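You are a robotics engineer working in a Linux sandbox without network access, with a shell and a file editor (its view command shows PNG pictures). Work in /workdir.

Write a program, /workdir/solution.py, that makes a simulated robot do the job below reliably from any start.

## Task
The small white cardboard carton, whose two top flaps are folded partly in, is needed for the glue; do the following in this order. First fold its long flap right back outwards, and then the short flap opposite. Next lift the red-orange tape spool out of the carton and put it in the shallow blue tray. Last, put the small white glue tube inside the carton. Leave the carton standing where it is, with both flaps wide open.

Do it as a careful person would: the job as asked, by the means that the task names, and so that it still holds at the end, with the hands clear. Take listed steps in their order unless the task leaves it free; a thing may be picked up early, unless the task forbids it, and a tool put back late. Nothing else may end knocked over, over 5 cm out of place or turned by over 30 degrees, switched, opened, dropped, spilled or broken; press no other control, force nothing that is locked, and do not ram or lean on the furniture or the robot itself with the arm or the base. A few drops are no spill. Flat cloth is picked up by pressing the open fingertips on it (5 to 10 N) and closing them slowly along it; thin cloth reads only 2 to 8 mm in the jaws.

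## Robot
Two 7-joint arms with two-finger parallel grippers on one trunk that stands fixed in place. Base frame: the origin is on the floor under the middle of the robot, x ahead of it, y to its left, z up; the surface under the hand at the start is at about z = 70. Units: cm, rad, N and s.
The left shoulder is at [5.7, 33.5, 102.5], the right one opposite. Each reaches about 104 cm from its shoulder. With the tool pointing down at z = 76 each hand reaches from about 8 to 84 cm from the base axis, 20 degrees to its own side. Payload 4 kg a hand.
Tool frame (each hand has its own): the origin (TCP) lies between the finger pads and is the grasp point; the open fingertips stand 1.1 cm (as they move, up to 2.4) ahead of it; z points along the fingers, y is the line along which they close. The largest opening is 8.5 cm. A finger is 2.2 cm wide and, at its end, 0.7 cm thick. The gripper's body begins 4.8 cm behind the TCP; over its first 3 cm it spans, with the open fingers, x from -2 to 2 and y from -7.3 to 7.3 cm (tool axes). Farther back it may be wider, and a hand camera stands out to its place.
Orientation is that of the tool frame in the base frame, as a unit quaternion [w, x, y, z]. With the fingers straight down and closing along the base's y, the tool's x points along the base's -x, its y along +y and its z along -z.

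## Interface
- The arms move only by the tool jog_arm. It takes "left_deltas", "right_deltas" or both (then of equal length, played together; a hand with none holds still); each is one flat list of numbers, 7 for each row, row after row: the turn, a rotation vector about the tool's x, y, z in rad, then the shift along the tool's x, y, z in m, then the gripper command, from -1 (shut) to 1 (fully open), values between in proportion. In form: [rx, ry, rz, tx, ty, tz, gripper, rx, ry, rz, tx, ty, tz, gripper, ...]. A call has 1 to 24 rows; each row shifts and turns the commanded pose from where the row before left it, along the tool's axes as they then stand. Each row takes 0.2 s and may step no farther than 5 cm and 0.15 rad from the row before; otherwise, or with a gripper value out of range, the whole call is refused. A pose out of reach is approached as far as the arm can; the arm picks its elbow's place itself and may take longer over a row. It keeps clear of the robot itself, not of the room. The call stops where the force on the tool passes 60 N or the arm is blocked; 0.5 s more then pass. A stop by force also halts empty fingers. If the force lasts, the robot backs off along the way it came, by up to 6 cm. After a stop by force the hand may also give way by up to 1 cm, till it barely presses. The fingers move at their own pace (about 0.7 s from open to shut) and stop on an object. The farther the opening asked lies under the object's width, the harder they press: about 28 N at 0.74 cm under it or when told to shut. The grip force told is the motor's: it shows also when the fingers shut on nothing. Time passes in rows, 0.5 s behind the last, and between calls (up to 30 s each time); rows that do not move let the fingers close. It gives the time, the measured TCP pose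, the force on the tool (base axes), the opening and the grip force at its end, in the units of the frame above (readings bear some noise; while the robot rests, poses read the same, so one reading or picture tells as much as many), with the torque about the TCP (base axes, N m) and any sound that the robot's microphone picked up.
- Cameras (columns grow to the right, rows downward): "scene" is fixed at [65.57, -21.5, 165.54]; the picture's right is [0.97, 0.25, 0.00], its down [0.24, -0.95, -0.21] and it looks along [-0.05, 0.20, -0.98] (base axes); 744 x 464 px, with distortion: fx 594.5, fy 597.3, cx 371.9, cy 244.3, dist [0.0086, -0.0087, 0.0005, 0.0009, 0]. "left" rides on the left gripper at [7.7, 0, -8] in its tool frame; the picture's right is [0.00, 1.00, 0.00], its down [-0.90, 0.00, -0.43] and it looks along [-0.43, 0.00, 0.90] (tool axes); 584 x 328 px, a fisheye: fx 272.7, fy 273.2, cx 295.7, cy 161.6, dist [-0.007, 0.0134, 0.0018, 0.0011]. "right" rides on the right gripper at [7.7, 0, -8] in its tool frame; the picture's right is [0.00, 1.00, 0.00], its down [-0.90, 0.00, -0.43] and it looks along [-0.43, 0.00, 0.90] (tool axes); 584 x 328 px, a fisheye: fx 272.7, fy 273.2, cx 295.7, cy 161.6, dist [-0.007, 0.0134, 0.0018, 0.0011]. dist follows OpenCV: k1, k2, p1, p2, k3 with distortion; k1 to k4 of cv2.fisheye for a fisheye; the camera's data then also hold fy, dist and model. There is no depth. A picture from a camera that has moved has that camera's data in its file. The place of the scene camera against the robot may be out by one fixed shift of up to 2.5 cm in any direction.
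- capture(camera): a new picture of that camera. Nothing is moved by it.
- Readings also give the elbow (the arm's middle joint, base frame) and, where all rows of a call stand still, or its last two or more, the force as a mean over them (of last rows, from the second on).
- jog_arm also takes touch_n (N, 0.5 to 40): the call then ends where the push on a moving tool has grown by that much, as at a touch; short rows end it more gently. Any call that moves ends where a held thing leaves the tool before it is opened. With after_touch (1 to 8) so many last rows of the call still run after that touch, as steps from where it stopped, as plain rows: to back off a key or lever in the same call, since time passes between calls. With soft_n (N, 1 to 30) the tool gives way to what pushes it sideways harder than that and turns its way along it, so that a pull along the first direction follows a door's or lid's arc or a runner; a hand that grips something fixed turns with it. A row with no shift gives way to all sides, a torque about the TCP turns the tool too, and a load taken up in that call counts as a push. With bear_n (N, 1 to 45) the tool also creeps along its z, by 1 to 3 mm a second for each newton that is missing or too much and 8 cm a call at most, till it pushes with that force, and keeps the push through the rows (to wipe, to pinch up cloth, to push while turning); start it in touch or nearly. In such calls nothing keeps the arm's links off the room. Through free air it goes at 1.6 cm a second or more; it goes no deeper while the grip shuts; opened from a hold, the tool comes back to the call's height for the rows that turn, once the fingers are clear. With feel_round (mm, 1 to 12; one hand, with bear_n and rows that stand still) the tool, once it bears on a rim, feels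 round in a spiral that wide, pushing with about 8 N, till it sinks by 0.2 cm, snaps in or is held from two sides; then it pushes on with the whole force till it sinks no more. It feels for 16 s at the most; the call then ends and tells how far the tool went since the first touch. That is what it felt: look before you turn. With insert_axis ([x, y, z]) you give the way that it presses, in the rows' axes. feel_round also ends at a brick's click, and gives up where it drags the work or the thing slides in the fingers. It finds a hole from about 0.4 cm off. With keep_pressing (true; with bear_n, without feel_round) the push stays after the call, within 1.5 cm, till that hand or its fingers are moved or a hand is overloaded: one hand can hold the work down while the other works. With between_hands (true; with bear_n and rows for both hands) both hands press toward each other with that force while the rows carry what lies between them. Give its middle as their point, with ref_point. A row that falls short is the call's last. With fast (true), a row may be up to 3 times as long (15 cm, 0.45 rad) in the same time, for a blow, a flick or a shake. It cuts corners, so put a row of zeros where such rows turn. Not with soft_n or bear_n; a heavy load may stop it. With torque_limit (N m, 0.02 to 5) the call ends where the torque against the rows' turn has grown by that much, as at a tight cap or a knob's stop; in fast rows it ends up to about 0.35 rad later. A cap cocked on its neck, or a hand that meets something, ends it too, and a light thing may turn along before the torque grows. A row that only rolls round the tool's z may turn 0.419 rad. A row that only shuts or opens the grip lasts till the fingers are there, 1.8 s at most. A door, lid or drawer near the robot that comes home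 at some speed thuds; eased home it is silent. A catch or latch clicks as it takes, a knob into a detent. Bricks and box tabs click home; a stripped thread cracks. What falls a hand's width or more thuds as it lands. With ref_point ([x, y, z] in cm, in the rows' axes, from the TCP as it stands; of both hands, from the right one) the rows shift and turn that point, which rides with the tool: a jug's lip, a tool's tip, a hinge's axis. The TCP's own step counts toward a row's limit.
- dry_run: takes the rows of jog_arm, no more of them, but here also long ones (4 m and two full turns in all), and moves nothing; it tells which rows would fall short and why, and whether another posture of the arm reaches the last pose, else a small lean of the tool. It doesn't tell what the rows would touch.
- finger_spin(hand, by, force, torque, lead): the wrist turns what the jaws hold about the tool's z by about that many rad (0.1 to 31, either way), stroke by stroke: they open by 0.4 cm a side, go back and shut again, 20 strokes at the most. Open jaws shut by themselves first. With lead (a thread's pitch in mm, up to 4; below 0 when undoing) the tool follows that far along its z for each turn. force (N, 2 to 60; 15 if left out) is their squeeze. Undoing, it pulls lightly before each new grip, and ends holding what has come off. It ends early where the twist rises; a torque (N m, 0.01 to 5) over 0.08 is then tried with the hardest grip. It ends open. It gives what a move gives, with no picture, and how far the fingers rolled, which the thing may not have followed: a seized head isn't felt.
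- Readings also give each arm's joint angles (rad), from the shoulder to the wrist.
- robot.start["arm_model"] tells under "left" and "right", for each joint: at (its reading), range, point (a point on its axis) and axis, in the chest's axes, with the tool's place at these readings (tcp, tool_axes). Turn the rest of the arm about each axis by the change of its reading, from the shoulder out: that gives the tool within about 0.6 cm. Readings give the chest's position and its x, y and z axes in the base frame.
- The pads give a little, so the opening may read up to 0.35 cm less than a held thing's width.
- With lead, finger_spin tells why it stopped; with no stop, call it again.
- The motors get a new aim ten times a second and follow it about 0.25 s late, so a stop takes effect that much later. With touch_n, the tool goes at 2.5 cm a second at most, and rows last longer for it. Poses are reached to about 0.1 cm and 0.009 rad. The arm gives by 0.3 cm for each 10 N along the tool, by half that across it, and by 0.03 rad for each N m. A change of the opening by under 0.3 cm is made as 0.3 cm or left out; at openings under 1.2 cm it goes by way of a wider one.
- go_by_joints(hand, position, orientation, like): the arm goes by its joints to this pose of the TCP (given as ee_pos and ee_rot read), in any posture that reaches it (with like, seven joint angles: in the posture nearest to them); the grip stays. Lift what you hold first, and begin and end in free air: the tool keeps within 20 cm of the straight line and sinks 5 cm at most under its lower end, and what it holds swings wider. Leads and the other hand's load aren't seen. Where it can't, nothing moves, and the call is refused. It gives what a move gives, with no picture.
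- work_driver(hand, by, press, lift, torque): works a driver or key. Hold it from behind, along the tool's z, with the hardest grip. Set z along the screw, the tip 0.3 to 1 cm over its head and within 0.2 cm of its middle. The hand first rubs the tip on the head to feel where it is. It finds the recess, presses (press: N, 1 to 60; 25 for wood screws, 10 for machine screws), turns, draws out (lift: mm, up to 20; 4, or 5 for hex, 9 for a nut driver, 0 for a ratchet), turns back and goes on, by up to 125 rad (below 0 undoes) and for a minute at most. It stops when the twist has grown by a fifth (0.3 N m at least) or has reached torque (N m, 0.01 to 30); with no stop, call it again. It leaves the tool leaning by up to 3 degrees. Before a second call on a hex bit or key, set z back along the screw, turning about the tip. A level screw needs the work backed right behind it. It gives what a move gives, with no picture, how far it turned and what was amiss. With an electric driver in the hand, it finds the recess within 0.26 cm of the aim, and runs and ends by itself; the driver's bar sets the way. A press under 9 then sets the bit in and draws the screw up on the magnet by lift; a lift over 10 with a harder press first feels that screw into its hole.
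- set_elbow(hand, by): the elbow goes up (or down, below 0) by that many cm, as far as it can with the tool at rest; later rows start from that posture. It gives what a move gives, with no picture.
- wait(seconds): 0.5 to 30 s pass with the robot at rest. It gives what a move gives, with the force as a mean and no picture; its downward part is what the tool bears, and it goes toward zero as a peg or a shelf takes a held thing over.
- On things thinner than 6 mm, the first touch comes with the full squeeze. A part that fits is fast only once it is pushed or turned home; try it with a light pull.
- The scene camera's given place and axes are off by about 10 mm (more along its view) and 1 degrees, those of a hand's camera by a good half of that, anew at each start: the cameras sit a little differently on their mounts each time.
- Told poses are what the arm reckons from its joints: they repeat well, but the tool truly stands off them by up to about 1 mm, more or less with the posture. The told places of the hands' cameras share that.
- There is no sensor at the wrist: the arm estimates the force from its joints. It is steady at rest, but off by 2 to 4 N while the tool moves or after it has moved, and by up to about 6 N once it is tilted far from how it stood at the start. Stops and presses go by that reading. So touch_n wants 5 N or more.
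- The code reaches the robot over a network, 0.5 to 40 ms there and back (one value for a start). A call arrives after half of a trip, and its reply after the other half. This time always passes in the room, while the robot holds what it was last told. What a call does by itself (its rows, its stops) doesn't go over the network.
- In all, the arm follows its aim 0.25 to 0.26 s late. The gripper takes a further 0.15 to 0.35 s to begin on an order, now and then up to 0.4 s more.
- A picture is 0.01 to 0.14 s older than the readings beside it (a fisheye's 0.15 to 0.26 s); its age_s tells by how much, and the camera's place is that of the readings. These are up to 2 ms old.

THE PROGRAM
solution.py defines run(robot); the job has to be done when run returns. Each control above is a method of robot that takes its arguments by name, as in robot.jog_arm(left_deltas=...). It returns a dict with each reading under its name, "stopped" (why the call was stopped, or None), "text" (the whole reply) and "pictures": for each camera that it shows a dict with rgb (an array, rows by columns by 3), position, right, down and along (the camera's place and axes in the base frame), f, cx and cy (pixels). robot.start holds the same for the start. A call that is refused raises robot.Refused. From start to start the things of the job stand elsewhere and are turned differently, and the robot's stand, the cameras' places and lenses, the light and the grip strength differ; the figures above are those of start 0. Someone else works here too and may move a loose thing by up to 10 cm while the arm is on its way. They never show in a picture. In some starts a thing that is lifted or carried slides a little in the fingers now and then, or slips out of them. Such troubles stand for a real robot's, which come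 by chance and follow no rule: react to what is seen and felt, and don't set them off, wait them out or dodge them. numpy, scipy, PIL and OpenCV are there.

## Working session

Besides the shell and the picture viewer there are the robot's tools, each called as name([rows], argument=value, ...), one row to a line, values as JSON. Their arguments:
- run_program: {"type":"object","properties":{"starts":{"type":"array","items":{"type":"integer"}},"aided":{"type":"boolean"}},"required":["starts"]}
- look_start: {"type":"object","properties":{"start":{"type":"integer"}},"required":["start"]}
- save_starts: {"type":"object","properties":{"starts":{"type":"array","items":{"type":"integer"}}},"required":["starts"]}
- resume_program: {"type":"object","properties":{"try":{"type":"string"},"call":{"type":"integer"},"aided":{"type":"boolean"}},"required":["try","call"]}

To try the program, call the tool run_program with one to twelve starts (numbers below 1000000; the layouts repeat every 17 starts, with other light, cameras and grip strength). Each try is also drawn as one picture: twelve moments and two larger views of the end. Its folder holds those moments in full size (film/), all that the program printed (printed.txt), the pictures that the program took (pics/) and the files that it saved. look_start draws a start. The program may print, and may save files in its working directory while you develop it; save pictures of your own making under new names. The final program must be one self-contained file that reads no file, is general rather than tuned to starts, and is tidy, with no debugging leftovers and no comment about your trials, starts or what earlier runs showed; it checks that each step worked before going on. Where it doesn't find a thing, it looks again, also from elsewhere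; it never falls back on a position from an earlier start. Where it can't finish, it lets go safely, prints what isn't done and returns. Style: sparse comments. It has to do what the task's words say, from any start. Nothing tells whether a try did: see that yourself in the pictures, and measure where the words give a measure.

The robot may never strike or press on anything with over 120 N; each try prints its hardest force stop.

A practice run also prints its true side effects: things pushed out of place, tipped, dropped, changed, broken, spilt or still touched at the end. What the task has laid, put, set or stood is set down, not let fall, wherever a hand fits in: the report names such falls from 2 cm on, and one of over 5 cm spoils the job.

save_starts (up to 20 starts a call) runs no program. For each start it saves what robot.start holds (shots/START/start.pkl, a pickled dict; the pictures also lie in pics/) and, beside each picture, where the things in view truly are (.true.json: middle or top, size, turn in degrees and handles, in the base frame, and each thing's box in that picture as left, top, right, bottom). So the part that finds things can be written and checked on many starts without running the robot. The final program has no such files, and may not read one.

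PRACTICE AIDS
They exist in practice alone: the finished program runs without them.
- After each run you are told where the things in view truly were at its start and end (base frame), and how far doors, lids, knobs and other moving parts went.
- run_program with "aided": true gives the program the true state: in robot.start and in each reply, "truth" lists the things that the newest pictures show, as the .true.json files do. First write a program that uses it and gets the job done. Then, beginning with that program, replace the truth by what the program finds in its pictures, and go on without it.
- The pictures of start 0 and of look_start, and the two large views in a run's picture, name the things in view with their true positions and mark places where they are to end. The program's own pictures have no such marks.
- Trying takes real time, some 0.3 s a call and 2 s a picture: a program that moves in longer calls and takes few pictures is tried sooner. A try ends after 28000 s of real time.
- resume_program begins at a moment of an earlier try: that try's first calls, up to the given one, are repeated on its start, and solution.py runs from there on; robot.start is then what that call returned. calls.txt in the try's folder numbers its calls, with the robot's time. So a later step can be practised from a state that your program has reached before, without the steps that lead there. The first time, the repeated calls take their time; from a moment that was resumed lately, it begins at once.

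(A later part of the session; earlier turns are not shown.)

View /workdir/runs/051_start260124/film.png

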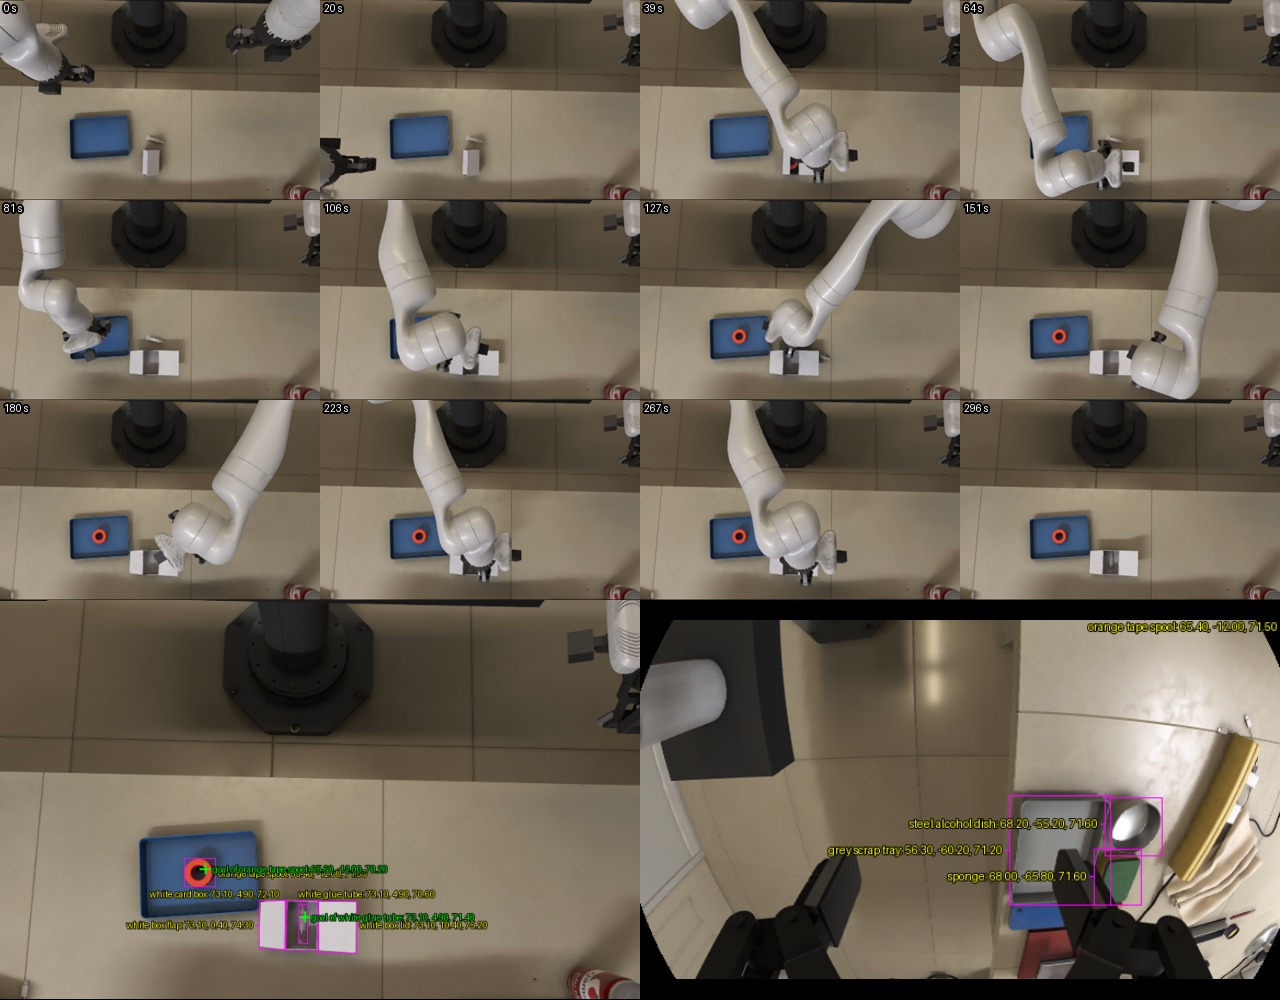

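View /workdir/runs/051_start260118/film.png

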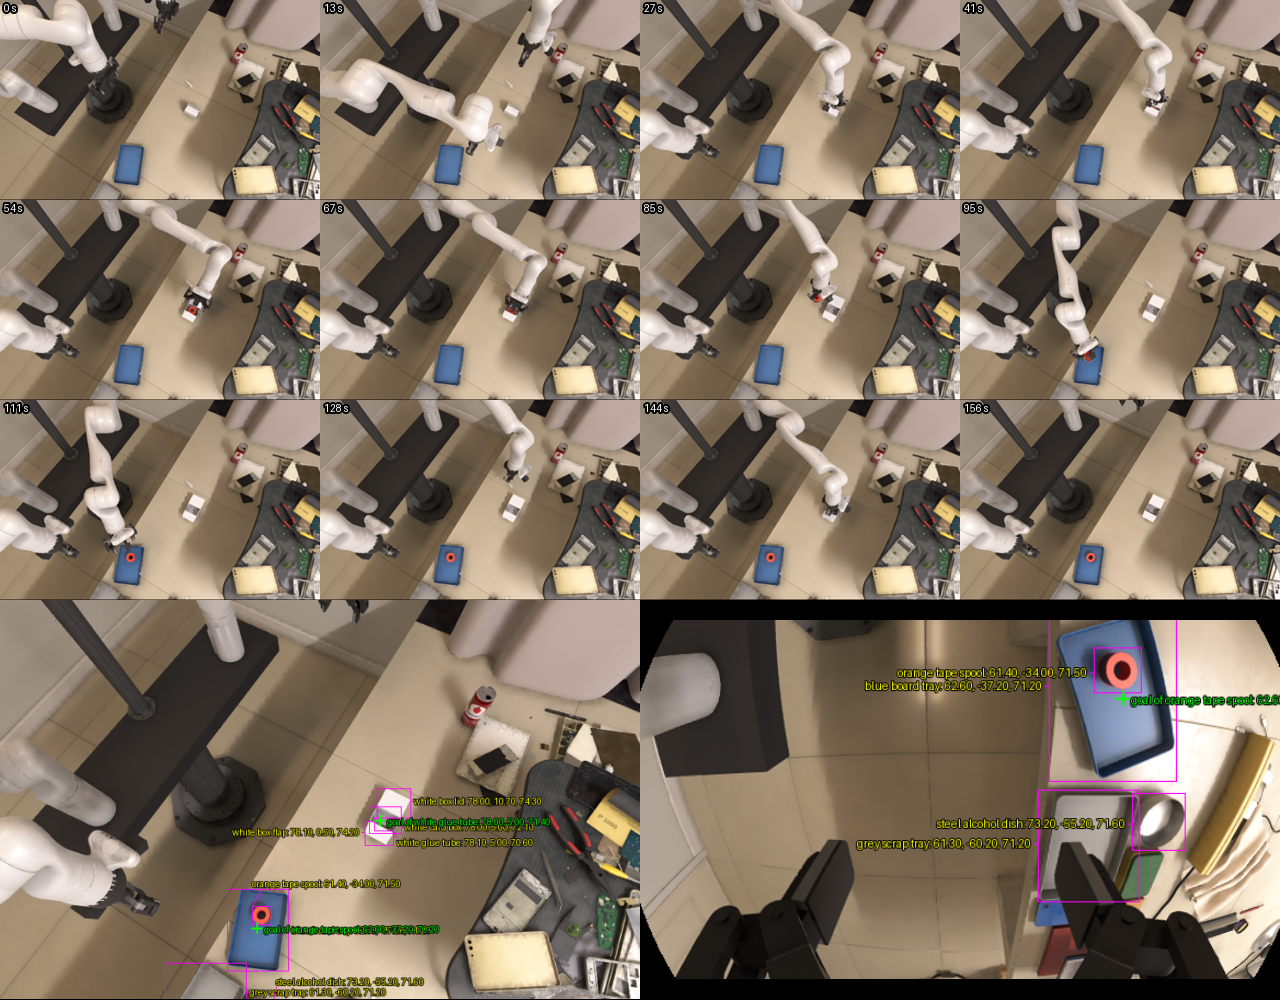

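```bash
cd /workdir; sed -n 1,420p solution.py
```

```text
"""Open the carton's flaps, move the tape spool to the blue tray, lay the glue tube in the carton.

Lengths are in cm and angles in rad. Things are found with the hand cameras, whose
mounts are first calibrated on the fingers that they see.
"""
from copy import copy
from dataclasses import dataclass, field, replace
from functools import cached_property, partial
from itertools import chain

import cv2
import numpy as np
from scipy import ndimage
from scipy.spatial.transform import Rotation

rad = np.radians
X, Y, UP = np.eye(3)
DOWN = np.diag([-1., 1., -1.])
TABLE = 70.0
AREA = (35, 100), (-70, 70)

SHOULDER = {'left': np.array([6., 33., 102.5]), 'right': np.array([6., -33., 102.5])}
HAND_LENGTH = 30.95
STRETCH = 73.3
WIDE = 8.5
CRUISE = 18.0
POSTS = (72, 22), (72, -22), (60, 2), (80, -2), (56, 45), (56, -45), (76, 42), (76, -42)
FINGER_EDGES = [((-1.1, 0.05, -3.4), (-1.1, 0.05, -0.7), 27), ((-0.6, 0.047, 0), (0.6, 0.047, 0), 15),
                ((1.0, 0.1, -0.185), (1.0, 0.52, -0.18), 14), ((0.7, 1.393, -1.3), (0.7, 1.393, -3.1), 18),
                ((1.3, 2.35, -4.66), (1.3, 2.65, -4.66), 10), ((1.3, 3.084, -5.2), (1.3, 2.962, -6.2), 12)]

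BOX_L, BOX_W, BOX_H = 7.64, 5.1, 4.15
FLAP_NAME, FLAP_SIDE, FLAP_LENGTH = ('long flap', 'short flap'), (1, -1), (6.25, 4.02)
FLAP_TAPER = 0.03, 0.43
FOLDED_IN, FOLDED_OUT, WIDE_OPEN = rad(125), rad(4), rad(16)
MOUTH = 3.62, 2.39, 4.12
SPOOL_R, HOLE_R, SPOOL_H, FLANGE = 2.25, 1.2, 2.6, 0.27
LEANING, ON_EDGE = rad(14), rad(62)
TRAY_L, TRAY_W, TRAY_H = 19.0, 13.0, 2.4
TUBE_L, TUBE_W = 6.2, 1.2
TUBE_STATIONS = -3.1, -2.2, -1., 1.5, 1.7, 2.2, 2.3, 3.1
TUBE_RADII = (0.7, 0.62, 0.61, 0.6, 0.33, 0.33, 0.19, 0.12), (0.08, 0.33, 0.54, 0.6, 0.33, 0.33, 0.19, 0.12)
CAN_H = 14.0
CARRY, CARRY_LOW = BOX_H + 1.25, TRAY_H + 1.4
STRAY, SHADE = 14.0, 10.0
GAIN = {'white': 1.3, 'light': 4., 'orange': 3.}


class Failed(Exception):
    pass


def wrap(a):
    return (a + np.pi) % (2 * np.pi) - np.pi


def unit(v):
    return v / np.linalg.norm(v, axis=-1, keepdims=True)


def turn(v):
    return Rotation.from_rotvec(v).as_matrix()


def heading(a):
    return np.array([np.cos(a), np.sin(a), 0.])


def azimuth(v):
    return np.arctan2(v[1], v[0])


def flat(v):
    return np.array([v[0], v[1], 0.])


def at_height(p, h):
    return np.array([p[0], p[1], TABLE + h])


def tool(yaw, lean=(0, 0, 0)):
    return turn(lean) @ turn(yaw * UP) @ DOWN


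def yaw_and_lean(R):
    axis = np.cross(-UP, R[:, 2])
    s = np.linalg.norm(axis)
    lean = axis / s * np.arctan2(s, -R[2, 2]) if s > 1e-9 else np.zeros(3)
    return azimuth((turn(-lean) @ R @ DOWN)[:, 0]), lean


def lean_sine(R):
    return np.hypot(*R[:2, 2])


def apart(p, q):
    return np.linalg.norm((p - q)[..., :2], axis=-1)


def tip_ahead(opening):
    """How far the fingertips stand ahead of the TCP."""
    return np.sqrt(5.75 ** 2 - (opening / 2 - 0.65) ** 2) - 3.37


def lattice(*axes):
    return np.stack(np.meshgrid(*axes, indexing='ij'), -1)


def along_edge(a, b, count, margin=0.3):
    """Rows of (point, direction) on a straight edge."""
    a, b = np.asarray(a, float), np.asarray(b, float)
    length = np.linalg.norm(b - a)
    s = np.linspace(margin, length - margin, count)[:, None]
    d = (b - a) / length
    return np.hstack([a + s * d, 0 * s + d])


def finger_parts(opening):
    """Corner points of the convex parts of both fingers, in the tool frame."""
    h, t = opening / 2, tip_ahead(opening)
    knee = np.array([6.2, -8.7]) if opening > 7 else np.array([5.6, -7.0])
    outlines = [(1.1, [(h, t), (h + .65, t), (h, t - 3.8), (h + .65, t - 3.8)]),
                (0.7, [(h + .6, t - .6), (h + 1.35, t - .7), (h + 1.35, t - 4), (h + .6, t - 4)]),
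                (1.4, [(h, t - 4), (h + 1.3, t - 3.8), (h + 3.0, t - 4.5), knee + (1.2, 0),
                       (0.7, -8), (max(h - 1.8, 0), t - 6)])]
    return [np.array([(x, s * y, z) for y, z in outline for x in (-half, half)])
            for half, outline in outlines for s in (1, -1)]


class View:
    """A hand camera's picture, with the tool pose at which it was taken."""

    def __init__(self, picture, tcp, R, opening, held=None):
        self.tcp, self.R, self.opening, self.held = tcp, R, opening, held
        self.focal = np.array([picture['f'], picture.get('fy', picture['f'])])
        self.centre = np.array([picture['cx'], picture['cy']])
        self.dist = np.asarray(picture['dist'], float)[:4]
        axes = np.array([picture[k] for k in ('right', 'down', 'along')], float).T
        self.told = np.r_[R.T @ (picture['position'] - tcp), Rotation.from_matrix(R.T @ axes).as_rotvec()]
        self.mount = self.told

        rgb = cv2.GaussianBlur(np.asarray(picture['rgb'], np.float32), (0, 0), 0.7) + 2
        grey, coolness = rgb.mean(2), rgb[..., 2] / rgb[..., 0]
        self.lens = ndimage.binary_erosion(cv2.blur(grey, (5, 5)) > 6, iterations=4)
        bright = grey > np.median(grey[self.lens])
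        table = bright & (coolness < 1.13 * np.percentile(coolness[bright], 20))
        r, g, b = np.moveaxis(rgb / np.median(rgb[table], 0), -1, 0)
        self.light = (r + g + b) / 3
        self.blue = (b > 1.65 * r) & (g > 1.15 * r)
        white = np.where(self.blue, 0, cv2.GaussianBlur(b - r, (0, 0), 0.7).clip(-0.2, 0.5) / 0.1)
        fringe = ndimage.binary_dilation(self.blue, iterations=4)
        self.white = np.where(fringe, ndimage.grey_opening(white, size=6), white)
        self.orange = np.maximum(r - 1.25 * g, 0)
        self.pale = np.where(fringe, 0, np.log(np.minimum(r, b)))

    @property
    def eye(self):
        return self.tcp + self.R @ self.mount[:3]

    def from_tool(self, points, mount=None):
        mount = self.mount if mount is None else mount
        c = (points - mount[:3]) @ turn(mount[3:])
        r = np.hypot(c[..., 0], c[..., 1]) + 1e-12
        t = np.arctan2(r, c[..., 2])
        bent = t * np.polyval([*self.dist[::-1], 1], np.minimum(t, 1.4) ** 2)
        return c[..., :2] * (bent / r)[..., None] * self.focal + self.centre

    def project(self, points):
        return self.from_tool((points - self.tcp) @ self.R)

    def cover(self, tool_points):
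        pairs = (tool_points[:, None] + tool_points[None]).reshape(-1, 3) / 2
        hull = cv2.convexHull(np.clip(self.from_tool(pairs), -2000, 2000).astype(np.int32))
        return cv2.fillConvexPoly(np.zeros(self.light.shape, np.uint8), hull, 1) > 0

    def unhidden(self, parts):
        hidden = ndimage.binary_dilation(np.any([self.cover(p) for p in parts], 0), iterations=4)
        return (self.lens & ~hidden).astype(np.float32)

    @cached_property
    def clear(self):
        """Where neither the gripper nor its load hides the room."""
        return self.unhidden(finger_parts(self.opening) + ([] if self.held is None else [self.held]))

    def without(self, faces):
        """The same view, with these faces in the room counted as hiding it."""
        view = copy(self)
        view.clear = self.clear * self.unhidden([(face - self.tcp) @ self.R for face in faces])
        return view

    def in_shade(self):
        """The same view, with narrow bright things counted as white: in shade they lose their tint."""
        view, size = copy(self), int(2.2 * self.focal[0] / (self.eye[2] - TABLE))
        view.white = np.maximum(5 * ndimage.white_tophat(self.pale, size) - 0.45, 0)
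        return view

    def from_above(self, image, height, cell):
        """The image laid out on a level plane over the table, zero where it isn't seen."""
        grid = lattice(np.arange(*AREA[0], cell), np.arange(*AREA[1], cell), [TABLE + height])[:, :, 0]
        return grid, sample(image * self.clear, self.project(grid))


def sample(image, uv):
    return ndimage.map_coordinates(image.astype(np.float32, copy=False), [uv[..., 1], uv[..., 0]], order=1)


def pixels_and_normals(project, edges):
    uv = project(edges[..., :3])
    t = unit(project(edges[..., :3] + 0.02 * edges[..., 3:]) - uv + 1e-9)
    return uv, np.stack([-t[..., 1], t[..., 0]], -1)


def nearest_rise(image, uv, normal, span):
    """The strongest rise near each pixel along its normal: how far off, and how high."""
    s = np.arange(-span - 3, span + 3.01, 0.5)
    profile = sample(image, uv[:, None] + s[:, None] * normal[:, None])
    slope = np.maximum(8 * ndimage.gaussian_filter1d(profile, 1.4, axis=1, order=1), 0)
    peak = (slope >= np.roll(slope, 1, 1)) & (slope >= np.roll(slope, -1, 1)) & (abs(s) <= span)
    k = np.argmax(peak * np.sqrt(slope) * np.exp(-0.5 * (s / span) ** 2), 1).clip(1, len(s) - 2)
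    a, b, c = (slope[np.arange(len(k)), k + d] for d in (-1, 0, 1))
    return s[k] + 0.25 * np.clip((a - c) / np.minimum(a - 2 * b + c, -1e-9), -1, 1), b * peak.any(1)


def refine(model, guess, sigma, spans):
    """Fit parameters with a zero-mean prior, so that the model's edges lie on rises in the pictures.

    model(params) lists (image, pixels, normals, weights).
    """
    params, free = np.array(guess, float), np.flatnonzero(sigma)
    stiff = np.asarray(sigma, float)[free] ** -2

    def pixels(p):
        return np.vstack([part[1] for part in model(p)])
    for span in spans:
        parts = model(params)
        uv, normal, seen = (np.concatenate([part[k] for part in parts]) for k in (1, 2, 3))
        miss, height = np.hstack([nearest_rise(*part[:3], span) for part in parts])
        weight = seen * np.minimum(height, 1) ** 2
        J = np.stack([np.sum((pixels(params + 1e-3 * e) - uv) * normal, 1) for e in np.eye(len(params))[free]], 1) * 1e3
        step = np.zeros(len(free))
        for _ in range(8):
            w = weight / (1 + ((miss - J @ step) / (0.25 * span)) ** 2)
            step = np.linalg.solve(J.T * w @ J + np.diag(stiff), J.T * w @ miss - stiff * params[free])
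        params[free] += step
    return params


def finger_edges(opening):
    """Outline edges of the open fingers, directed so that their normals point out of them."""
    h, t = opening / 2, tip_ahead(opening)
    edges = []
    for side in (1, -1):
        for a, b, count in FINGER_EDGES:
            a, b = ([x, side * (h + y), t + z] for x, y, z in ((b, a) if side > 0 else (a, b)))
            edges.append(along_edge(a, b, count, 0))
    return np.vstack(edges)


def calibrate(views):
    """The camera's place on the tool that puts the fingers where the pictures show them."""
    told = views[0].told
    pairs = [(v, finger_edges(v.opening)) for v in views]
    shifts = lattice(*[np.arange(-1.65, 1.66, 0.15)] * 3).reshape(-1, 3)
    score = 0
    for v, edges in pairs[-2:]:
        uv, normal = pixels_and_normals(lambda p: v.from_tool(p - shifts[:, None], told), edges[None, ::3])
        dim = np.log(cv2.GaussianBlur(v.light, (0, 0), 1.5).clip(0.15, 0.8))
        score += (sample(dim, uv + 3 * normal) - sample(dim, uv - 3 * normal)).clip(-0.7, 0.7).mean(1)

    def model(change):
        return [(v.light / 0.25, *pixels_and_normals(lambda p: v.from_tool(p, told + change), e), np.ones(len(e)))
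                for v, e in pairs]
    guess = np.r_[shifts[np.argmax(score)], 0, 0, 0]
    return told + refine(model, guess, [0.5] * 3 + [0.008] * 3, (7, 4, 2.5, 2, 2))


@dataclass
class Thing:
    """A pose; p is the middle of a spool or tube, and of the underside of a carton or tray."""
    p: np.ndarray
    R: np.ndarray
    flaps: np.ndarray = field(default_factory=lambda: np.zeros(2))
    match: float = 0.

    @property
    def axis(self):
        return self.R[:, 0]

    @property
    def across(self):
        return self.R[:, 1]

    @property
    def yaw(self):
        return azimuth(self.axis)

    @property
    def tilt(self):
        return np.arccos(min(abs(self.R[2, 2]), 1))

    def world(self, points):
        return self.p + np.asarray(points) @ self.R.T

    def local(self, points):
        return (points - self.p) @ self.R

    def nudged(self, d):
        return Thing(self.world(d[:3]), self.R @ turn(d[3:6]), self.flaps + d[6:])


def flap_direction(k, angle):
    return np.array([0, FLAP_SIDE[k] * np.cos(angle), np.sin(angle)])


def rectangle(half_x, half_y, z):
    return np.array([(half_x, half_y, z), (-half_x, half_y, z), (-half_x, -half_y, z), (half_x, -half_y, z)])


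def carton_faces(carton):
    """The corners of the floor, the four walls and the two flaps."""
    low, high = (rectangle(BOX_L / 2, BOX_W / 2, z) for z in (0, BOX_H))
    faces = [low] + [[low[k - 1], low[k], high[k], high[k - 1]] for k in range(4)]
    for k in (0, 1):
        a, b = high[2 * k:2 * k + 2]
        reach, taper = FLAP_LENGTH[k] * flap_direction(k, carton.flaps[k]), FLAP_TAPER[k] * unit(b - a)
        faces.append([a, b, b + reach - taper, a + reach + taper])
    return np.array(faces)


def first_hit(faces, eye, points):
    """Where the rays from the eye through the points first meet a face, as a share of the way."""
    corners, rays = faces - eye, points - eye
    sides = np.einsum('nk,fck->nfc', rays, np.cross(corners, np.roll(corners, -1, 1)))
    normal = np.cross(faces[:, 1] - faces[:, 0], faces[:, 3] - faces[:, 0])
    t = np.sum(corners[:, 0] * normal, 1) / (rays @ normal.T + 1e-9)
    return np.where((t > 0) & (np.all(sides >= 0, 2) | np.all(sides <= 0, 2)), t, np.inf).min(1)


def border(corners, count=12):
    return np.vstack([along_edge(a, b, count) for a, b in zip(corners, np.roll(corners, -1, 0))])


def carton_outline(carton, eye):
    """(channel, edges, seen) for the silhouette and for the inner rim."""
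    faces = carton_faces(carton)
    edges = np.vstack([border(face) for face in faces[1:]])
    points = edges[:, :3]
    side = 0.2 * unit(np.cross(points - eye, edges[:, 3:]))
    inward = 1. * np.isfinite(first_hit(faces, eye, points + side)) - np.isfinite(first_hit(faces, eye, points - side))
    edges[:, 3:] *= inward[:, None]
    rim = border(rectangle(*MOUTH))
    open_above = np.all([first_hit(faces, eye, rim[:, :3] * scale) > 0.995 for scale in (1, (0.85, 0.8, 1))], 0)
    return [('white', edges, (inward != 0) & (first_hit(faces, eye, points) > 0.99)), ('light', rim, open_above)]


def circle(radius, z, sense):
    out = np.array([heading(a) for a in np.arange(0, 2 * np.pi, np.pi / 18)])
    return np.hstack([radius * out + z * UP, sense * np.cross(out, UP)])


def spool_outline(spool, eye):
    """The upper flange of a spool that lies flat; the spool's z is its axis."""
    edges = np.vstack([circle(SPOOL_R, SPOOL_H / 2, 1), circle(HOLE_R, SPOOL_H / 2, -1)])
    return [('orange', edges, np.ones(len(edges), bool))]


def tilted_spool_outline(spool, eye):
    """The upper parts of both flanges."""
    rims = circle(SPOOL_R, 0, 1)[:, :3]
    front, edges, seen = unit(rims) @ eye > SPOOL_R + 0.3 * abs(eye[2]), [], []
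    back = unit(rims) @ eye < SPOOL_R
    for end in (1, -1):
        faced = end * eye[2] > SPOOL_H / 2
        edges.append(circle(SPOOL_R, end * SPOOL_H / 2, end if faced else -end))
        edges.append(circle(SPOOL_R, end * (SPOOL_H / 2 - FLANGE), end))
        seen += [back if faced else front, front]
    edges = np.vstack(edges)
    return [('orange', edges, np.hstack(seen) & (spool.world(edges[:, :3])[:, 2] > spool.p[2] + 0.4))]


def tube_outline(tube, eye, roll):
    """The tube's x runs from the crimp to the nozzle; roll is the crimp's turn out of the level."""
    side, crimp = unit(np.cross(X, -eye)), np.array([0, np.cos(roll), np.sin(roll)])
    facing = crimp @ side
    x = np.r_[np.linspace(-2.8, 1.2, 9), 1.8, 2.0, 2.35, 2.5, 2.65, 2.8, 2.95]
    wide, thin = (np.interp(x, TUBE_STATIONS, radii) for radii in TUBE_RADII)
    spine, out = np.outer(x, X), np.outer(np.hypot(wide * facing, thin * np.sqrt(1.001 - facing ** 2)), side)
    edges = [np.hstack([spine + s * out, 0 * spine + s * X]) for s in (1, -1)]
    edges += [along_edge(x * X + (y + 0.04) * side, x * X + (y - 0.04) * side, count, 0)
              for x, y, count in ((3.12, 0, 4), (1.57, 0.46, 2), (1.57, -0.46, 2))]
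    half = np.copysign(0.5, facing) * crimp
    edges = np.vstack(edges + [along_edge(-3.17 * X - half, -3.17 * X + half, 6, 0)])
    return [('white', edges, (edges[:, 0] > -3) | (abs(facing) > 0.5))]


def seen_edges(view, thing, outline):
    parts = []
    for channel, edges, visible in outline(thing, thing.local(view.eye)):
        uv, normal = pixels_and_normals(lambda p: view.project(thing.world(p)), edges)
        parts.append((getattr(view, channel) * GAIN[channel], uv, normal, visible * (sample(view.clear, uv) > 0.9)))
    return parts


def agreement(view, thing, outline, in_sight=0.66):
    """The share of the outline that the picture shows, where at least this much should be in sight."""
    matched = seen = 0
    for image, uv, normal, weight in seen_edges(view, thing, outline):
        miss, height = nearest_rise(image, uv, normal, 3)
        matched += np.sum(weight * (abs(miss) < 1.6) * np.clip(2 * height - 0.4, 0, 1))
        seen += weight.sum()
    visible = sum(part[2].sum() for part in outline(thing, thing.local(view.eye)))
    return matched / max(seen, in_sight * visible, 1)


def fit(views, thing, outline, sigma, spans=(8, 5, 3, 2, 2)):
    """sigma: how far the thing may be off along and about its own axes, and at its two flaps."""
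    def model(d):
        return [part for v in views for part in seen_edges(v, thing.nudged(d), outline)]
    thing = thing.nudged(refine(model, np.zeros(8), sigma, spans))
    return replace(thing, match=np.mean([agreement(v, thing, outline) for v in views]))
```

```bash
cd /workdir; sed -n 420,822p solution.py; cat mk.sh; ls dev dev/src* | head -120
```

```text
    return replace(thing, match=np.mean([agreement(v, thing, outline) for v in views]))


def best_shift(view, thing, outline, reach, cell):
    """The level shift at which the outline's first part best parts inside from outside, and its score."""
    channel, edges, seen = outline(thing, thing.local(view.eye))[0]
    shifts = lattice(*[np.arange(-reach, reach + 0.01, cell)] * 2, [0]).reshape(-1, 3)
    edges = edges[seen][::1 + seen.sum() // 60]
    normal = pixels_and_normals(lambda p: view.project(thing.world(p)), edges)[1]
    uv = view.project(thing.world(edges[:, :3]) + shifts[:, None])
    gap = 0.8 * cell * view.focal[0] / np.linalg.norm(view.eye - thing.p) * normal
    image = getattr(view, channel)
    rise = (sample(image, uv + gap) - sample(image, uv - gap)).clip(-1, 1.5) * sample(view.clear, uv)
    score = rise.mean(1)
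    return score.max(), replace(thing, p=thing.p + shifts[np.argmax(score)])


def rectangles(grid, image, length, width, margin, count, pool, near, within):
    """The places and turns at which a rectangle stands out most from what is beside it."""
    cell = grid[1, 0, 0] - grid[0, 0, 0]
    n = int((np.hypot(length, width) / 2 + 2 * margin) / cell) + 1
    offsets = lattice(*[np.arange(-n, n + 1) * cell] * 2, [0])[:, :, 0]
    yaws, scores = rad(np.arange(0, 180, 7.5)), []
    for yaw in yaws:
        u, v = offsets @ heading(yaw), offsets @ heading(yaw + np.pi / 2)
        along, across = abs(u) < length / 2, abs(v) < width / 2
        zones = [along & across] + [inside & (abs(s * w - half - 0.7 * margin) < margin / 2) for s in (1, -1)
                                    for w, half, inside in ((u, length / 2, across), (v, width / 2, along))]
        means = [cv2.filter2D(image, -1, np.float32(z / z.sum()), borderType=cv2.BORDER_CONSTANT) for z in zones]
        scores.append(means[0] - pool(means[1:], 0))
    best, found = np.where(apart(grid, near) < within, np.max(scores, 0), -np.inf), []
    for _ in range(count):
        i, j = np.unravel_index(np.argmax(best), best.shape)
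        found.append(Thing(grid[i, j], turn(yaws[np.argmax([s[i, j] for s in scores])] * UP), match=best[i, j]))
        best[apart(grid, grid[i, j]) < 0.7 * length] = -np.inf
    return found


def find_tray(view):
    grid, blue = view.from_above(2. * view.blue - 1, 0.75 * TRAY_H, 0.5)
    tray = rectangles(grid, blue, TRAY_L, TRAY_W, 2., 1, np.mean, view.tcp, 60)[0]
    inside = np.all(abs(tray.local(grid)[..., :2]) < (TRAY_L / 2 - 1, TRAY_W / 2 - 1), -1)
    seen = blue[inside][abs(blue[inside]) > 0.9]
    if apart(tray.p, view.tcp) < 42 and len(seen) > 0.3 * inside.sum() and np.mean(seen > 0) > 0.7:
        return replace(tray, p=at_height(tray.p, 0), match=len(seen) / inside.sum())


def fit_carton(view, carton):
    return fit([view], carton, carton_outline, [1, 1, 0, 0, 0, 0.1, 0.05, 0.05])


def with_best_flaps(view, carton):
    """Each flap at the angle whose outline the picture shows best."""
    def score(c):
        return sum(np.sum(seen * ((sample(image, uv + 2.5 * n) - sample(image, uv - 2.5 * n)).clip(0, 1) - 0.6))
                   for image, uv, n, seen in seen_edges(view, c, carton_outline))
    for k in (0, 1):
        options = [np.where(np.arange(2) == k, a, carton.flaps) for a in rad(np.arange(0, 176, 4))]
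        carton = max((replace(carton, flaps=f) for f in options), key=score)
    return carton


def whiteness(view, carton):
    """By how much the white pixels outweigh the others within the carton's silhouette."""
    inside = np.any([view.cover((face - view.tcp) @ view.R) for face in carton.world(carton_faces(carton))], 0)
    return np.sum(inside * view.clear * (view.white.clip(0, 1) - 0.5))


def right_way_round(view, carton, flaps):
    """The outline changes little when the flaps swap sides, but the area that they cover does."""
    turned = Thing(carton.p, turn(np.pi * UP) @ carton.R, flaps)
    return fit_carton(view, turned) if whiteness(view, turned) > whiteness(view, carton) else carton


def find_carton(view, flaps, near=None, any_way=False):
    """The best fit for the carton with flaps at about these angles; tried first where it was last seen."""
    def settled(carton, reach, cell):
        return fit_carton(view, best_shift(view, carton, carton_outline, reach, cell)[1])

    def best():
        return max(found, key=lambda c: c.match * (apart(c.p, middle) < within))
    found, yaws = [], rad(np.arange(0, 360, 10))
    middle, within = (view.tcp, 38) if near is None else (near.p, STRAY)
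    if not any_way:
        found, yaws = [settled(replace(near, flaps=flaps), 1.5, 0.5)], near.yaw + rad(np.arange(-70, 71, 10))
        if best().match < 0.85:
            found.append(fit_carton(view, with_best_flaps(view, best())))
    if any_way or best().match < 0.8:
        across = BOX_W + np.maximum(np.cos(flaps), 0) @ FLAP_LENGTH
        grid, white = view.from_above((view.white * (view.light > 0.5)).clip(-0.5, 2), BOX_H, 0.5)
        for spot in rectangles(grid, white, max(0.8 * across, BOX_L), BOX_L, 2., 3, np.mean, middle, within + 3):
            turns = [Thing(at_height(spot.p, 0), turn(a * UP), flaps) for a in yaws]
            ranked = sorted((best_shift(view, c, carton_outline, 5.6, 0.7) for c in turns), key=lambda e: -e[0])
            found += [settled(c, 0.7, 0.35) for _, c in ranked[:4]]
            if best().match > 0.8:
                break
        if any_way:
            found.append(settled(replace(best(), R=turn(np.pi * UP) @ best().R), 2., 0.4))
        if best().match < 0.85:
            found.append(fit_carton(view, with_best_flaps(view, best())))
    carton = right_way_round(view, best(), flaps)
    return replace(carton, match=carton.match * (apart(carton.p, middle) < within))


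def fit_tube(view, spot, yaw, roll):
    slope, outline = (0.57 - 0.65 * np.sin(roll)) / 4.6, partial(tube_outline, roll=roll)
    turns = [Thing(at_height(spot, 0.57 - 1.5 * slope), turn((yaw + a) * UP) @ turn(-slope * Y))
             for a in rad(np.arange(-15, 16, 5))]
    tube = max((best_shift(view, t, outline, 1.65, 0.15) for t in turns), key=lambda e: e[0])[1]
    return fit([view], tube, outline, [0.4, 0.2, 0, 0, 0, 0.08, 0, 0], (4, 3, 2))


def find_tubes(view, near, within):
    """What may be the tube; a match counts only as far as there is plain table round it."""
    grid, white = view.from_above(view.white.clip(-1.5, 1.5), 0.5, 0.25)
    found = []
    for spot in rectangles(grid, white, TUBE_L - 1.2, TUBE_W - 0.2, 1., 4, np.max, near, within):
        ways = [fit_tube(view, spot.p, spot.yaw + a, roll) for a in (0, np.pi) for roll in rad([0, 55, 90, 125])]
        tube = max(ways, key=lambda t: t.match)
        ring = view.project(tube.world(border(rectangle(TUBE_L / 2 + 0.8, TUBE_W / 2 + 0.7, 0))[:, :3]))
        tint = sample(view.white, ring[sample(view.clear, ring) > 0.9])
        plain = np.sum(abs(tint - np.median(np.r_[tint, 0]).clip(-0.8, 0.4)) < 1.1) / max(len(tint), 0.6 * len(ring))
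        found.append(replace(tube, match=tube.match * plain ** 2))
        if found[-1].match > 0.85:
            break
    return found


def tube_inside(view, carton):
    """Whether a bright, yellowish ridge runs along the carton's floor."""
    uv = view.project(carton.world(lattice(np.arange(-2.6, 2.61, 0.1), np.arange(-2.3, 2.31, 0.1), [0.6])[:, :, 0]))
    light = sample(view.light, uv).clip(0.05)
    floor = cv2.GaussianBlur(np.log(light) - sample(view.white, uv) / light / 8, (0, 0), 1.5)
    ridge = floor[:, 7:-7] - np.maximum(floor[:, :-14], floor[:, 14:])
    return np.percentile(ridge.max(1), 70) > 0.12


def resting_spool(p, axis):
    height = SPOOL_R * np.hypot(*axis[:2]) + SPOOL_H / 2 * abs(axis[2])
    level = heading(azimuth(axis) + np.pi / 2)
    return Thing(at_height(p, height + 0.1), np.array([level, np.cross(axis, level), axis]).T)


def find_spool(view, near, within, can, least=0.55):
    """The spool, flat or else at any tilt, no farther than `within` from a place."""
    def best(spot, axes, outline, sigma):
        placed = [best_shift(view, resting_spool(spot, a), outline, 2.4, 0.2) for a in axes]
        ranked = sorted(placed, key=lambda e: -e[0])
        return max((fit([view], s, outline, sigma, (5, 3, 2, 2)) for _, s in ranked[:5]), key=lambda s: s.match)
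    grid, orange = view.from_above(view.orange.clip(0, 0.5), SPOOL_H, 0.25)
    orange = cv2.GaussianBlur(orange, (0, 0), 6) * (apart(grid, near) < within)
    tilts = [UP * np.cos(t) + heading(a) * np.sin(t) for t in rad([25, 45, 67, 90]) for a in rad(np.arange(0, 360, 20))]
    for _ in range(6):
        if orange.max() < 0.005:
            return None
        spot = grid[np.unravel_index(np.argmax(orange), orange.shape)]
        orange[apart(grid, spot) < 5] = 0
        sight = np.linspace(spot, view.eye, 30)
        if np.any(apart(sight[sight[:, 2] < TABLE + CAN_H, None], can) < 4):
            continue
        level = best(spot, [UP], spool_outline, [1, 1, 0.05, 0, 0, 0, 0, 0])
        tilted = best(spot, tilts, tilted_spool_outline, [1, 0.2, 0.2, 0.3, 0.3, 0, 0, 0])
        spool = level if level.match > max(tilted.match - 0.3, least) else tilted
        if spool.match > least:
            return spool


def find_can(view):
    """Points over the table where the top of the red can may be."""
    grid, red = view.from_above(view.orange > 0.1, CAN_H / 2, 1.)
    return grid[(red > 0.5) & (cv2.blur(red, (5, 5)) > 0.17)] + CAN_H / 2 * UP


class Hand:
    def __init__(self, robot, side):
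        self.robot, self.side = robot, side
        self.shoulder = SHOULDER[side]
        self.sign = 1 if side == 'left' else -1
        self.read(robot.start)
        self.opening = min(self.width, WIDE)
        self.load = None
        self.mount = None
        self.finger_views = []

    def read(self, reply):
        w, x, y, z = reply[self.side + '_ee_rot']
        self.p = np.array(reply[self.side + '_ee_pos'], float)
        self.R = Rotation.from_quat([x, y, z, w]).as_matrix()
        self.width = reply[self.side + '_grip_width']
        self.roll = reply[self.side + '_joint angles'][6]
        self.stopped = reply.get('stopped')

    @property
    def yaw(self):
        return yaw_and_lean(self.R)[0]

    @property
    def holding(self):
        return self.width > self.opening + 0.25

    def facing(self, p, direction):
        """The yaw that lays the tool's x along a line through p, the camera away from the shoulder."""
        return azimuth(direction * np.copysign(1, direction @ (self.shoulder - p)))

    def stretch(self, p, R):
        return np.linalg.norm(p - HAND_LENGTH * R[:, 2] - self.shoulder, axis=-1).max()

    def leaned(self, points, R, ahead=0., axis=None, limit=STRETCH - 1):
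        """R, leaned just so far that the tool's point `ahead` of the TCP reaches all the points."""
        towards = np.cross(unit(flat(np.reshape(points, (-1, 3)).mean(0) - self.shoulder)), UP)
        axis = towards if axis is None else axis * np.copysign(1, axis @ towards)
        options = [turn(a * axis) @ R for a in rad(np.arange(0, 55, 0.5))]
        needs = np.array([self.stretch(points - ahead * Q[:, 2], Q) for Q in options])
        return options[np.argmin(np.maximum(needs, limit))]

    def jog(self, rows, **options):
        grip = 2 * self.opening / WIDE - 1
        deltas = [float(v) for row in rows for v in (*row, grip)]
        self.read(self.robot.jog_arm(**{self.side + '_deltas': deltas}, **options))

    def follow(self, poses, step=4., **options):
        """Pass through the poses on straight lines; tells whether the last one was reached."""
        rows, aims, p, R = [], [], self.p, self.R
        for q, Q in poses:
            spin = Rotation.from_matrix(R.T @ Q).as_rotvec()
            n = int(max(np.linalg.norm(q - p) / step, np.linalg.norm(spin) / 0.14)) + 1
            for k in range(n):
                rows.append([*spin / n, *(q - p) @ R @ turn(spin * k / n) / n / 100])
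                aims.append((p + (q - p) * (k + 1) / n, R @ turn(spin * (k + 1) / n)))
            p, R = q, Q
        for k in range(0, len(rows), 24):
            self.jog(rows[k:k + 24], **options)
            p, R = aims[k:k + 24][-1]
            twist = Rotation.from_matrix(self.R.T @ R).magnitude()
            if self.stopped or np.linalg.norm(self.p - p) > 0.8 or twist > 0.06:
                return False
        return True

    def go(self, p, R=None, step=4., **options):
        return self.follow([(p, self.R if R is None else R)], step, **options)

    def settle(self, p, R):
        for _ in range(3):
            if np.linalg.norm(self.p - p) < 0.07 and Rotation.from_matrix(self.R.T @ R).magnitude() < 0.01:
                return True
            self.go(p, R, step=1.)
        return np.linalg.norm(self.p - p) < 0.2

    def glide(self, p, R, step=4.):
        """A straight move in free air that turns the way the last joint allows and leans as the reach needs."""
        (yaw, lean), (new_yaw, new_lean) = yaw_and_lean(self.R), yaw_and_lean(R)
        forearm = azimuth(p - HAND_LENGTH * R[:, 2] - self.shoulder) - self.sign * 0.2
        change = wrap(new_yaw - yaw)
        change += 2 * np.pi * np.round((wrap(new_yaw - forearm - np.pi) + self.sign * self.roll - change) / (2 * np.pi))
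        n = int(max(np.linalg.norm(p - self.p) / step, (abs(change) + np.linalg.norm(new_lean - lean)) / 0.13)) + 1
        poses = [(self.p + (p - self.p) * t, tool(yaw + change * t, lean + (new_lean - lean) * t))
                 for t in np.arange(1, n) / n]
        return self.follow([(q, self.leaned(q, Q, limit=STRETCH)) for q, Q in poses] + [(p, R)], step + 0.1)

    def travel(self, p, R):
        """Go with an empty hand over whatever stands on the table."""
        if np.linalg.norm(flat(p - self.p)) > 8 or abs(wrap(yaw_and_lean(R)[0] - self.yaw)) > 0.6:
            for q, Q in ((self.p, self.R), (p, R)):
                if q[2] < TABLE + CRUISE - 1:
                    above = at_height(q, CRUISE)
                    self.glide(above, self.leaned(above, Q))
        if not (self.glide(p, R) or self.glide(p, R) or self.by_joints(p, R)):
            raise Failed(f'the {self.side} hand cannot get to {np.round(p)}')

    def by_joints(self, p, R):
        above = at_height(p, max(p[2] - TABLE, CRUISE + 6))
        x, y, z, w = Rotation.from_matrix(self.leaned(above, R)).as_quat()
        self.rise(CRUISE + 6)
        try:
            self.read(self.robot.go_by_joints(hand=self.side, position=above.tolist(), orientation=[w, x, y, z]))
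        except self.robot.Refused:
            return False
        return self.glide(p, R)

    def rise(self, height):
        above = at_height(self.p, max(height, self.p[2] - TABLE))
        return self.go(above, self.leaned(above, self.R, limit=STRETCH), step=3.)

    def grip(self, opening):
        self.opening = float(np.clip(opening, 0, WIDE))
        self.jog([[0] * 6])

    def press(self, p, step=0.3):
        """Move slowly to p, unless something is touched first."""
        return self.go(p, step=step, touch_n=6)

    def poke(self, places, yaw, **options):
        """Lower the shut fingertips towards the first place, then move them as the others lie from it."""
        R = self.leaned(np.array(places), tool(yaw), tip_ahead(0))
        start = places[0] - tip_ahead(0) * R[:, 2]
        self.opening = 0.
        self.travel(at_height(start, 9.5), R)
        self.press(start)
        for place in places[1:]:
            self.go(self.p + place - places[0], step=0.5, **options)
        self.rise(11)

    def look(self):
        self.read(self.robot.wait(seconds=0.5))
        picture = self.robot.capture(camera=self.side)['pictures'][self.side]
        view = View(picture, self.p, self.R, min(self.width, WIDE), self.load)
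        if self.width > WIDE - 0.15 and len(self.finger_views) < 5:
            self.finger_views.append(view)
            self.mount = calibrate(self.finger_views)
        view.mount = view.told if self.mount is None else self.mount
        return view

    def look_at(self, target, yaw, distance):
        R = self.leaned(target, tool(yaw), distance)
        self.opening = WIDE
        self.travel(target - distance * R[:, 2], R)
        return self.look()

    def park(self):
        home = np.array([42., 42. * self.sign, TABLE + 28])
        if np.linalg.norm(self.p - home) > 2:
            self.travel(home, tool(self.sign * np.pi / 2))


def fold_path(hand, carton, k):
    """The tool's turn, and the places by which the shut fingertips sweep a flap outwards."""
    out, length = FLAP_SIDE[k] * carton.across, FLAP_LENGTH[k]
    hinge = carton.p + out * BOX_W / 2 + UP * BOX_H
    tip, depth = tip_ahead(0), 0.55 + 0.11 * length
    R = hand.leaned(hinge + length * np.array([out, UP, 0.8 * UP - 0.8 * out]), tool(hand.facing(carton.p, out)), tip)
    corners = lattice([-1.1, 1.1], [-0.62, 0.62], [tip]).reshape(-1, 3) @ R.T
    finger = unit(R[:, 2] - carton.axis * (R[:, 2] @ carton.axis))
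    path = []
    for a in np.linspace(carton.flaps[k], FOLDED_OUT, 18):
        radial, normal = out * np.cos(a) + UP * np.sin(a), out * np.sin(a) - UP * np.cos(a)
        if finger @ normal > 0:
            p = hinge + (length - depth) * radial - corners[np.argmax(corners @ normal)]
        else:
            p = hinge + length * radial + depth * finger - corners[np.argmax(corners @ out)]
        path.append(p - carton.axis * ((p + tip * R[:, 2] - hinge) @ carton.axis))
    return R, [path[0] - 0.7 * out] + path


def astride_spool(hand, carton, lean=0.):
    """The tool's turn for the gaps between the spool and the carton's end walls, and the arm's stretch there."""
    R, tip = tool(hand.facing(carton.p, carton.across)) @ turn(lean * Y), carton.p + 1.5 * UP
    R = hand.leaned(tip, R, tip_ahead(4.5), R[:, 1], STRETCH)
    return R, hand.stretch(tip - tip_ahead(4.5) * R[:, 2], R)


def clearance(obstacles, tip, R, opening):
    """How far the obstacles stay from the gripper and its camera as they come down along the tool's z."""
    x, y, z = ((obstacles - tip) @ R).T
    half_width = np.interp(-z, [3.8, 4, 6.5, 7], [1.1, 1.4, 1.4, 2])
    half_span = opening / 2 + np.interp(-z, [0, 0.6, 3.8, 4.5, 7], [0.65, 1.35, 1.35, 3, 5])
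    gripper = np.max([abs(x) - half_width, abs(y) - half_span, z], 0)
    camera = np.max([abs(x - 6) - 6, abs(y) - 4, z + 7], 0)
    return min(gripper.min(), camera.min())


def best_grasp(hand, obstacles, options, opening):
    """Of (tip, R, cost) options, the one with room round it and with the least lean."""
    def cost(option):
        tip, R, extra = option
        room = min(clearance(obstacles, tip, R, opening), 0.7)
        return extra + lean_sine(R) + 2 * abs(R[2, 1]) - room
    reached = [(tip, hand.leaned(tip, R, tip_ahead(opening), limit=STRETCH - 0.3), extra) for tip, R, extra in options]
    return min(reached, key=cost)[:2]


def spool_grasps(hand, spool):
    """The width of the spool in the jaws, and the ways to take it: round the tape, or on edge by its faces."""
    if spool.tilt < LEANING:
        towards = azimuth(hand.shoulder - spool.p)
        return 4.3, [(spool.p - 0.2 * UP, tool(towards + a), 0.1 * abs(a)) for a in rad(np.arange(-90, 90, 10))]
    level = np.cross(spool.R[:, 2], UP)
    width, height, along = (SPOOL_H, 0.9, level) if spool.tilt > ON_EDGE else (4.3, -0.2, np.cross(level, UP))
    R = tool(hand.facing(spool.p, along))
    return width, [(spool.p + height * UP, R @ turn(a * Y), 0.) for a in rad(np.arange(0, 31, 5))]


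def tube_grasps(tube, yaw, cost=0.):
    return [(at_height(tube.world(shift * X), 0.15 + abs(roll)), tool(yaw) @ turn(roll * X), cost + 0.25 * abs(shift))
            for shift in np.arange(-1.2, 1.21, 0.4) for roll in rad([0, -6, 6, -12, 12])]


def way_in(carton, hand, start):
    """Places that lead from start to over the carton by its near end, over neither flap."""
    x, y, _ = carton.local(start)
    end = np.copysign(BOX_L / 2 + 4.2, carton.local(hand.shoulder)[0])
    reach = BOX_W / 2 + np.array(FLAP_LENGTH) + 2.5
    corner = [carton.world([end, np.clip(y, -reach[1], reach[0]), 0])] if x / end < 1 else []
    return corner + [carton.world([end, 0, 0])]


class Job:
    def __init__(self, robot):
        self.hands = Hand(robot, 'left'), Hand(robot, 'right')
        self.busy = self.carton = self.tray = self.can = None
        self.flaps = np.array([FOLDED_IN, FOLDED_IN])
        self.first_views = []

    def use(self, hand):
#!/bin/sh
cd /workdir
if [ "$1" = final ]; then cat src/*.py > solution.py; else cat src/*.py dev/wrap.py "$@" > solution.py; fi
python3 -c "exec(open('solution.py').read())" && wc -l solution.py
dev:
at.py
base.py
br.sh
cam.py
ch.py
crop.py
d0.py
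d1.py
drop.py
e1.py
e2.py
e3.py
e4.py
e5.py
e6.py
e7.py
ev_hint.py
ev_hint2.py
ev_shade.py
fe.py
lib.py
mont.py
motion.py
res.py
retries_050.png
rim.py
rp.py
show.py
solution_035.py
solution_038.py
solution_044.py
solution_046.py
solution_048.py
solution_050.py
src_bak1
src_bak2
src_bak3
src_bak4
src_bak5
src_bak6
t1.py
t10.py
t11.py
t12.py
t13.py
t14.py
t15.py
t16.py
t17.py
t18.py
t19.py
t2.py
t20.py
t21.py
t22.py
t23.py
t24.py
t25.py
t26.py
t27.py
t28.py
t29.py
t3.py
t30.py
t31.py
t32.py
t33.py
t34.py
t4.py
t5.py
t6.py
t7.py
t8.py
t9.py
tail.sh
tr.py
trayoff.py
wrap.py

dev/src_bak1:
10_geom.py
20_view.py
30_things.py
40_find.py
50_hand.py
55_plans.py
60_job.py

dev/src_bak2:
10_geom.py
20_view.py
30_things.py
40_find.py
50_hand.py
55_plans.py
60_job.py

dev/src_bak3:
10_geom.py
20_view.py
30_things.py
40_find.py
50_hand.py
55_plans.py
60_job.py

dev/src_bak4:
10_geom.py
20_view.py
30_things.py
40_find.py
50_hand.py
55_plans.py
60_job.py

dev/src_bak5:
10_geom.py
20_view.py
30_things.py
```

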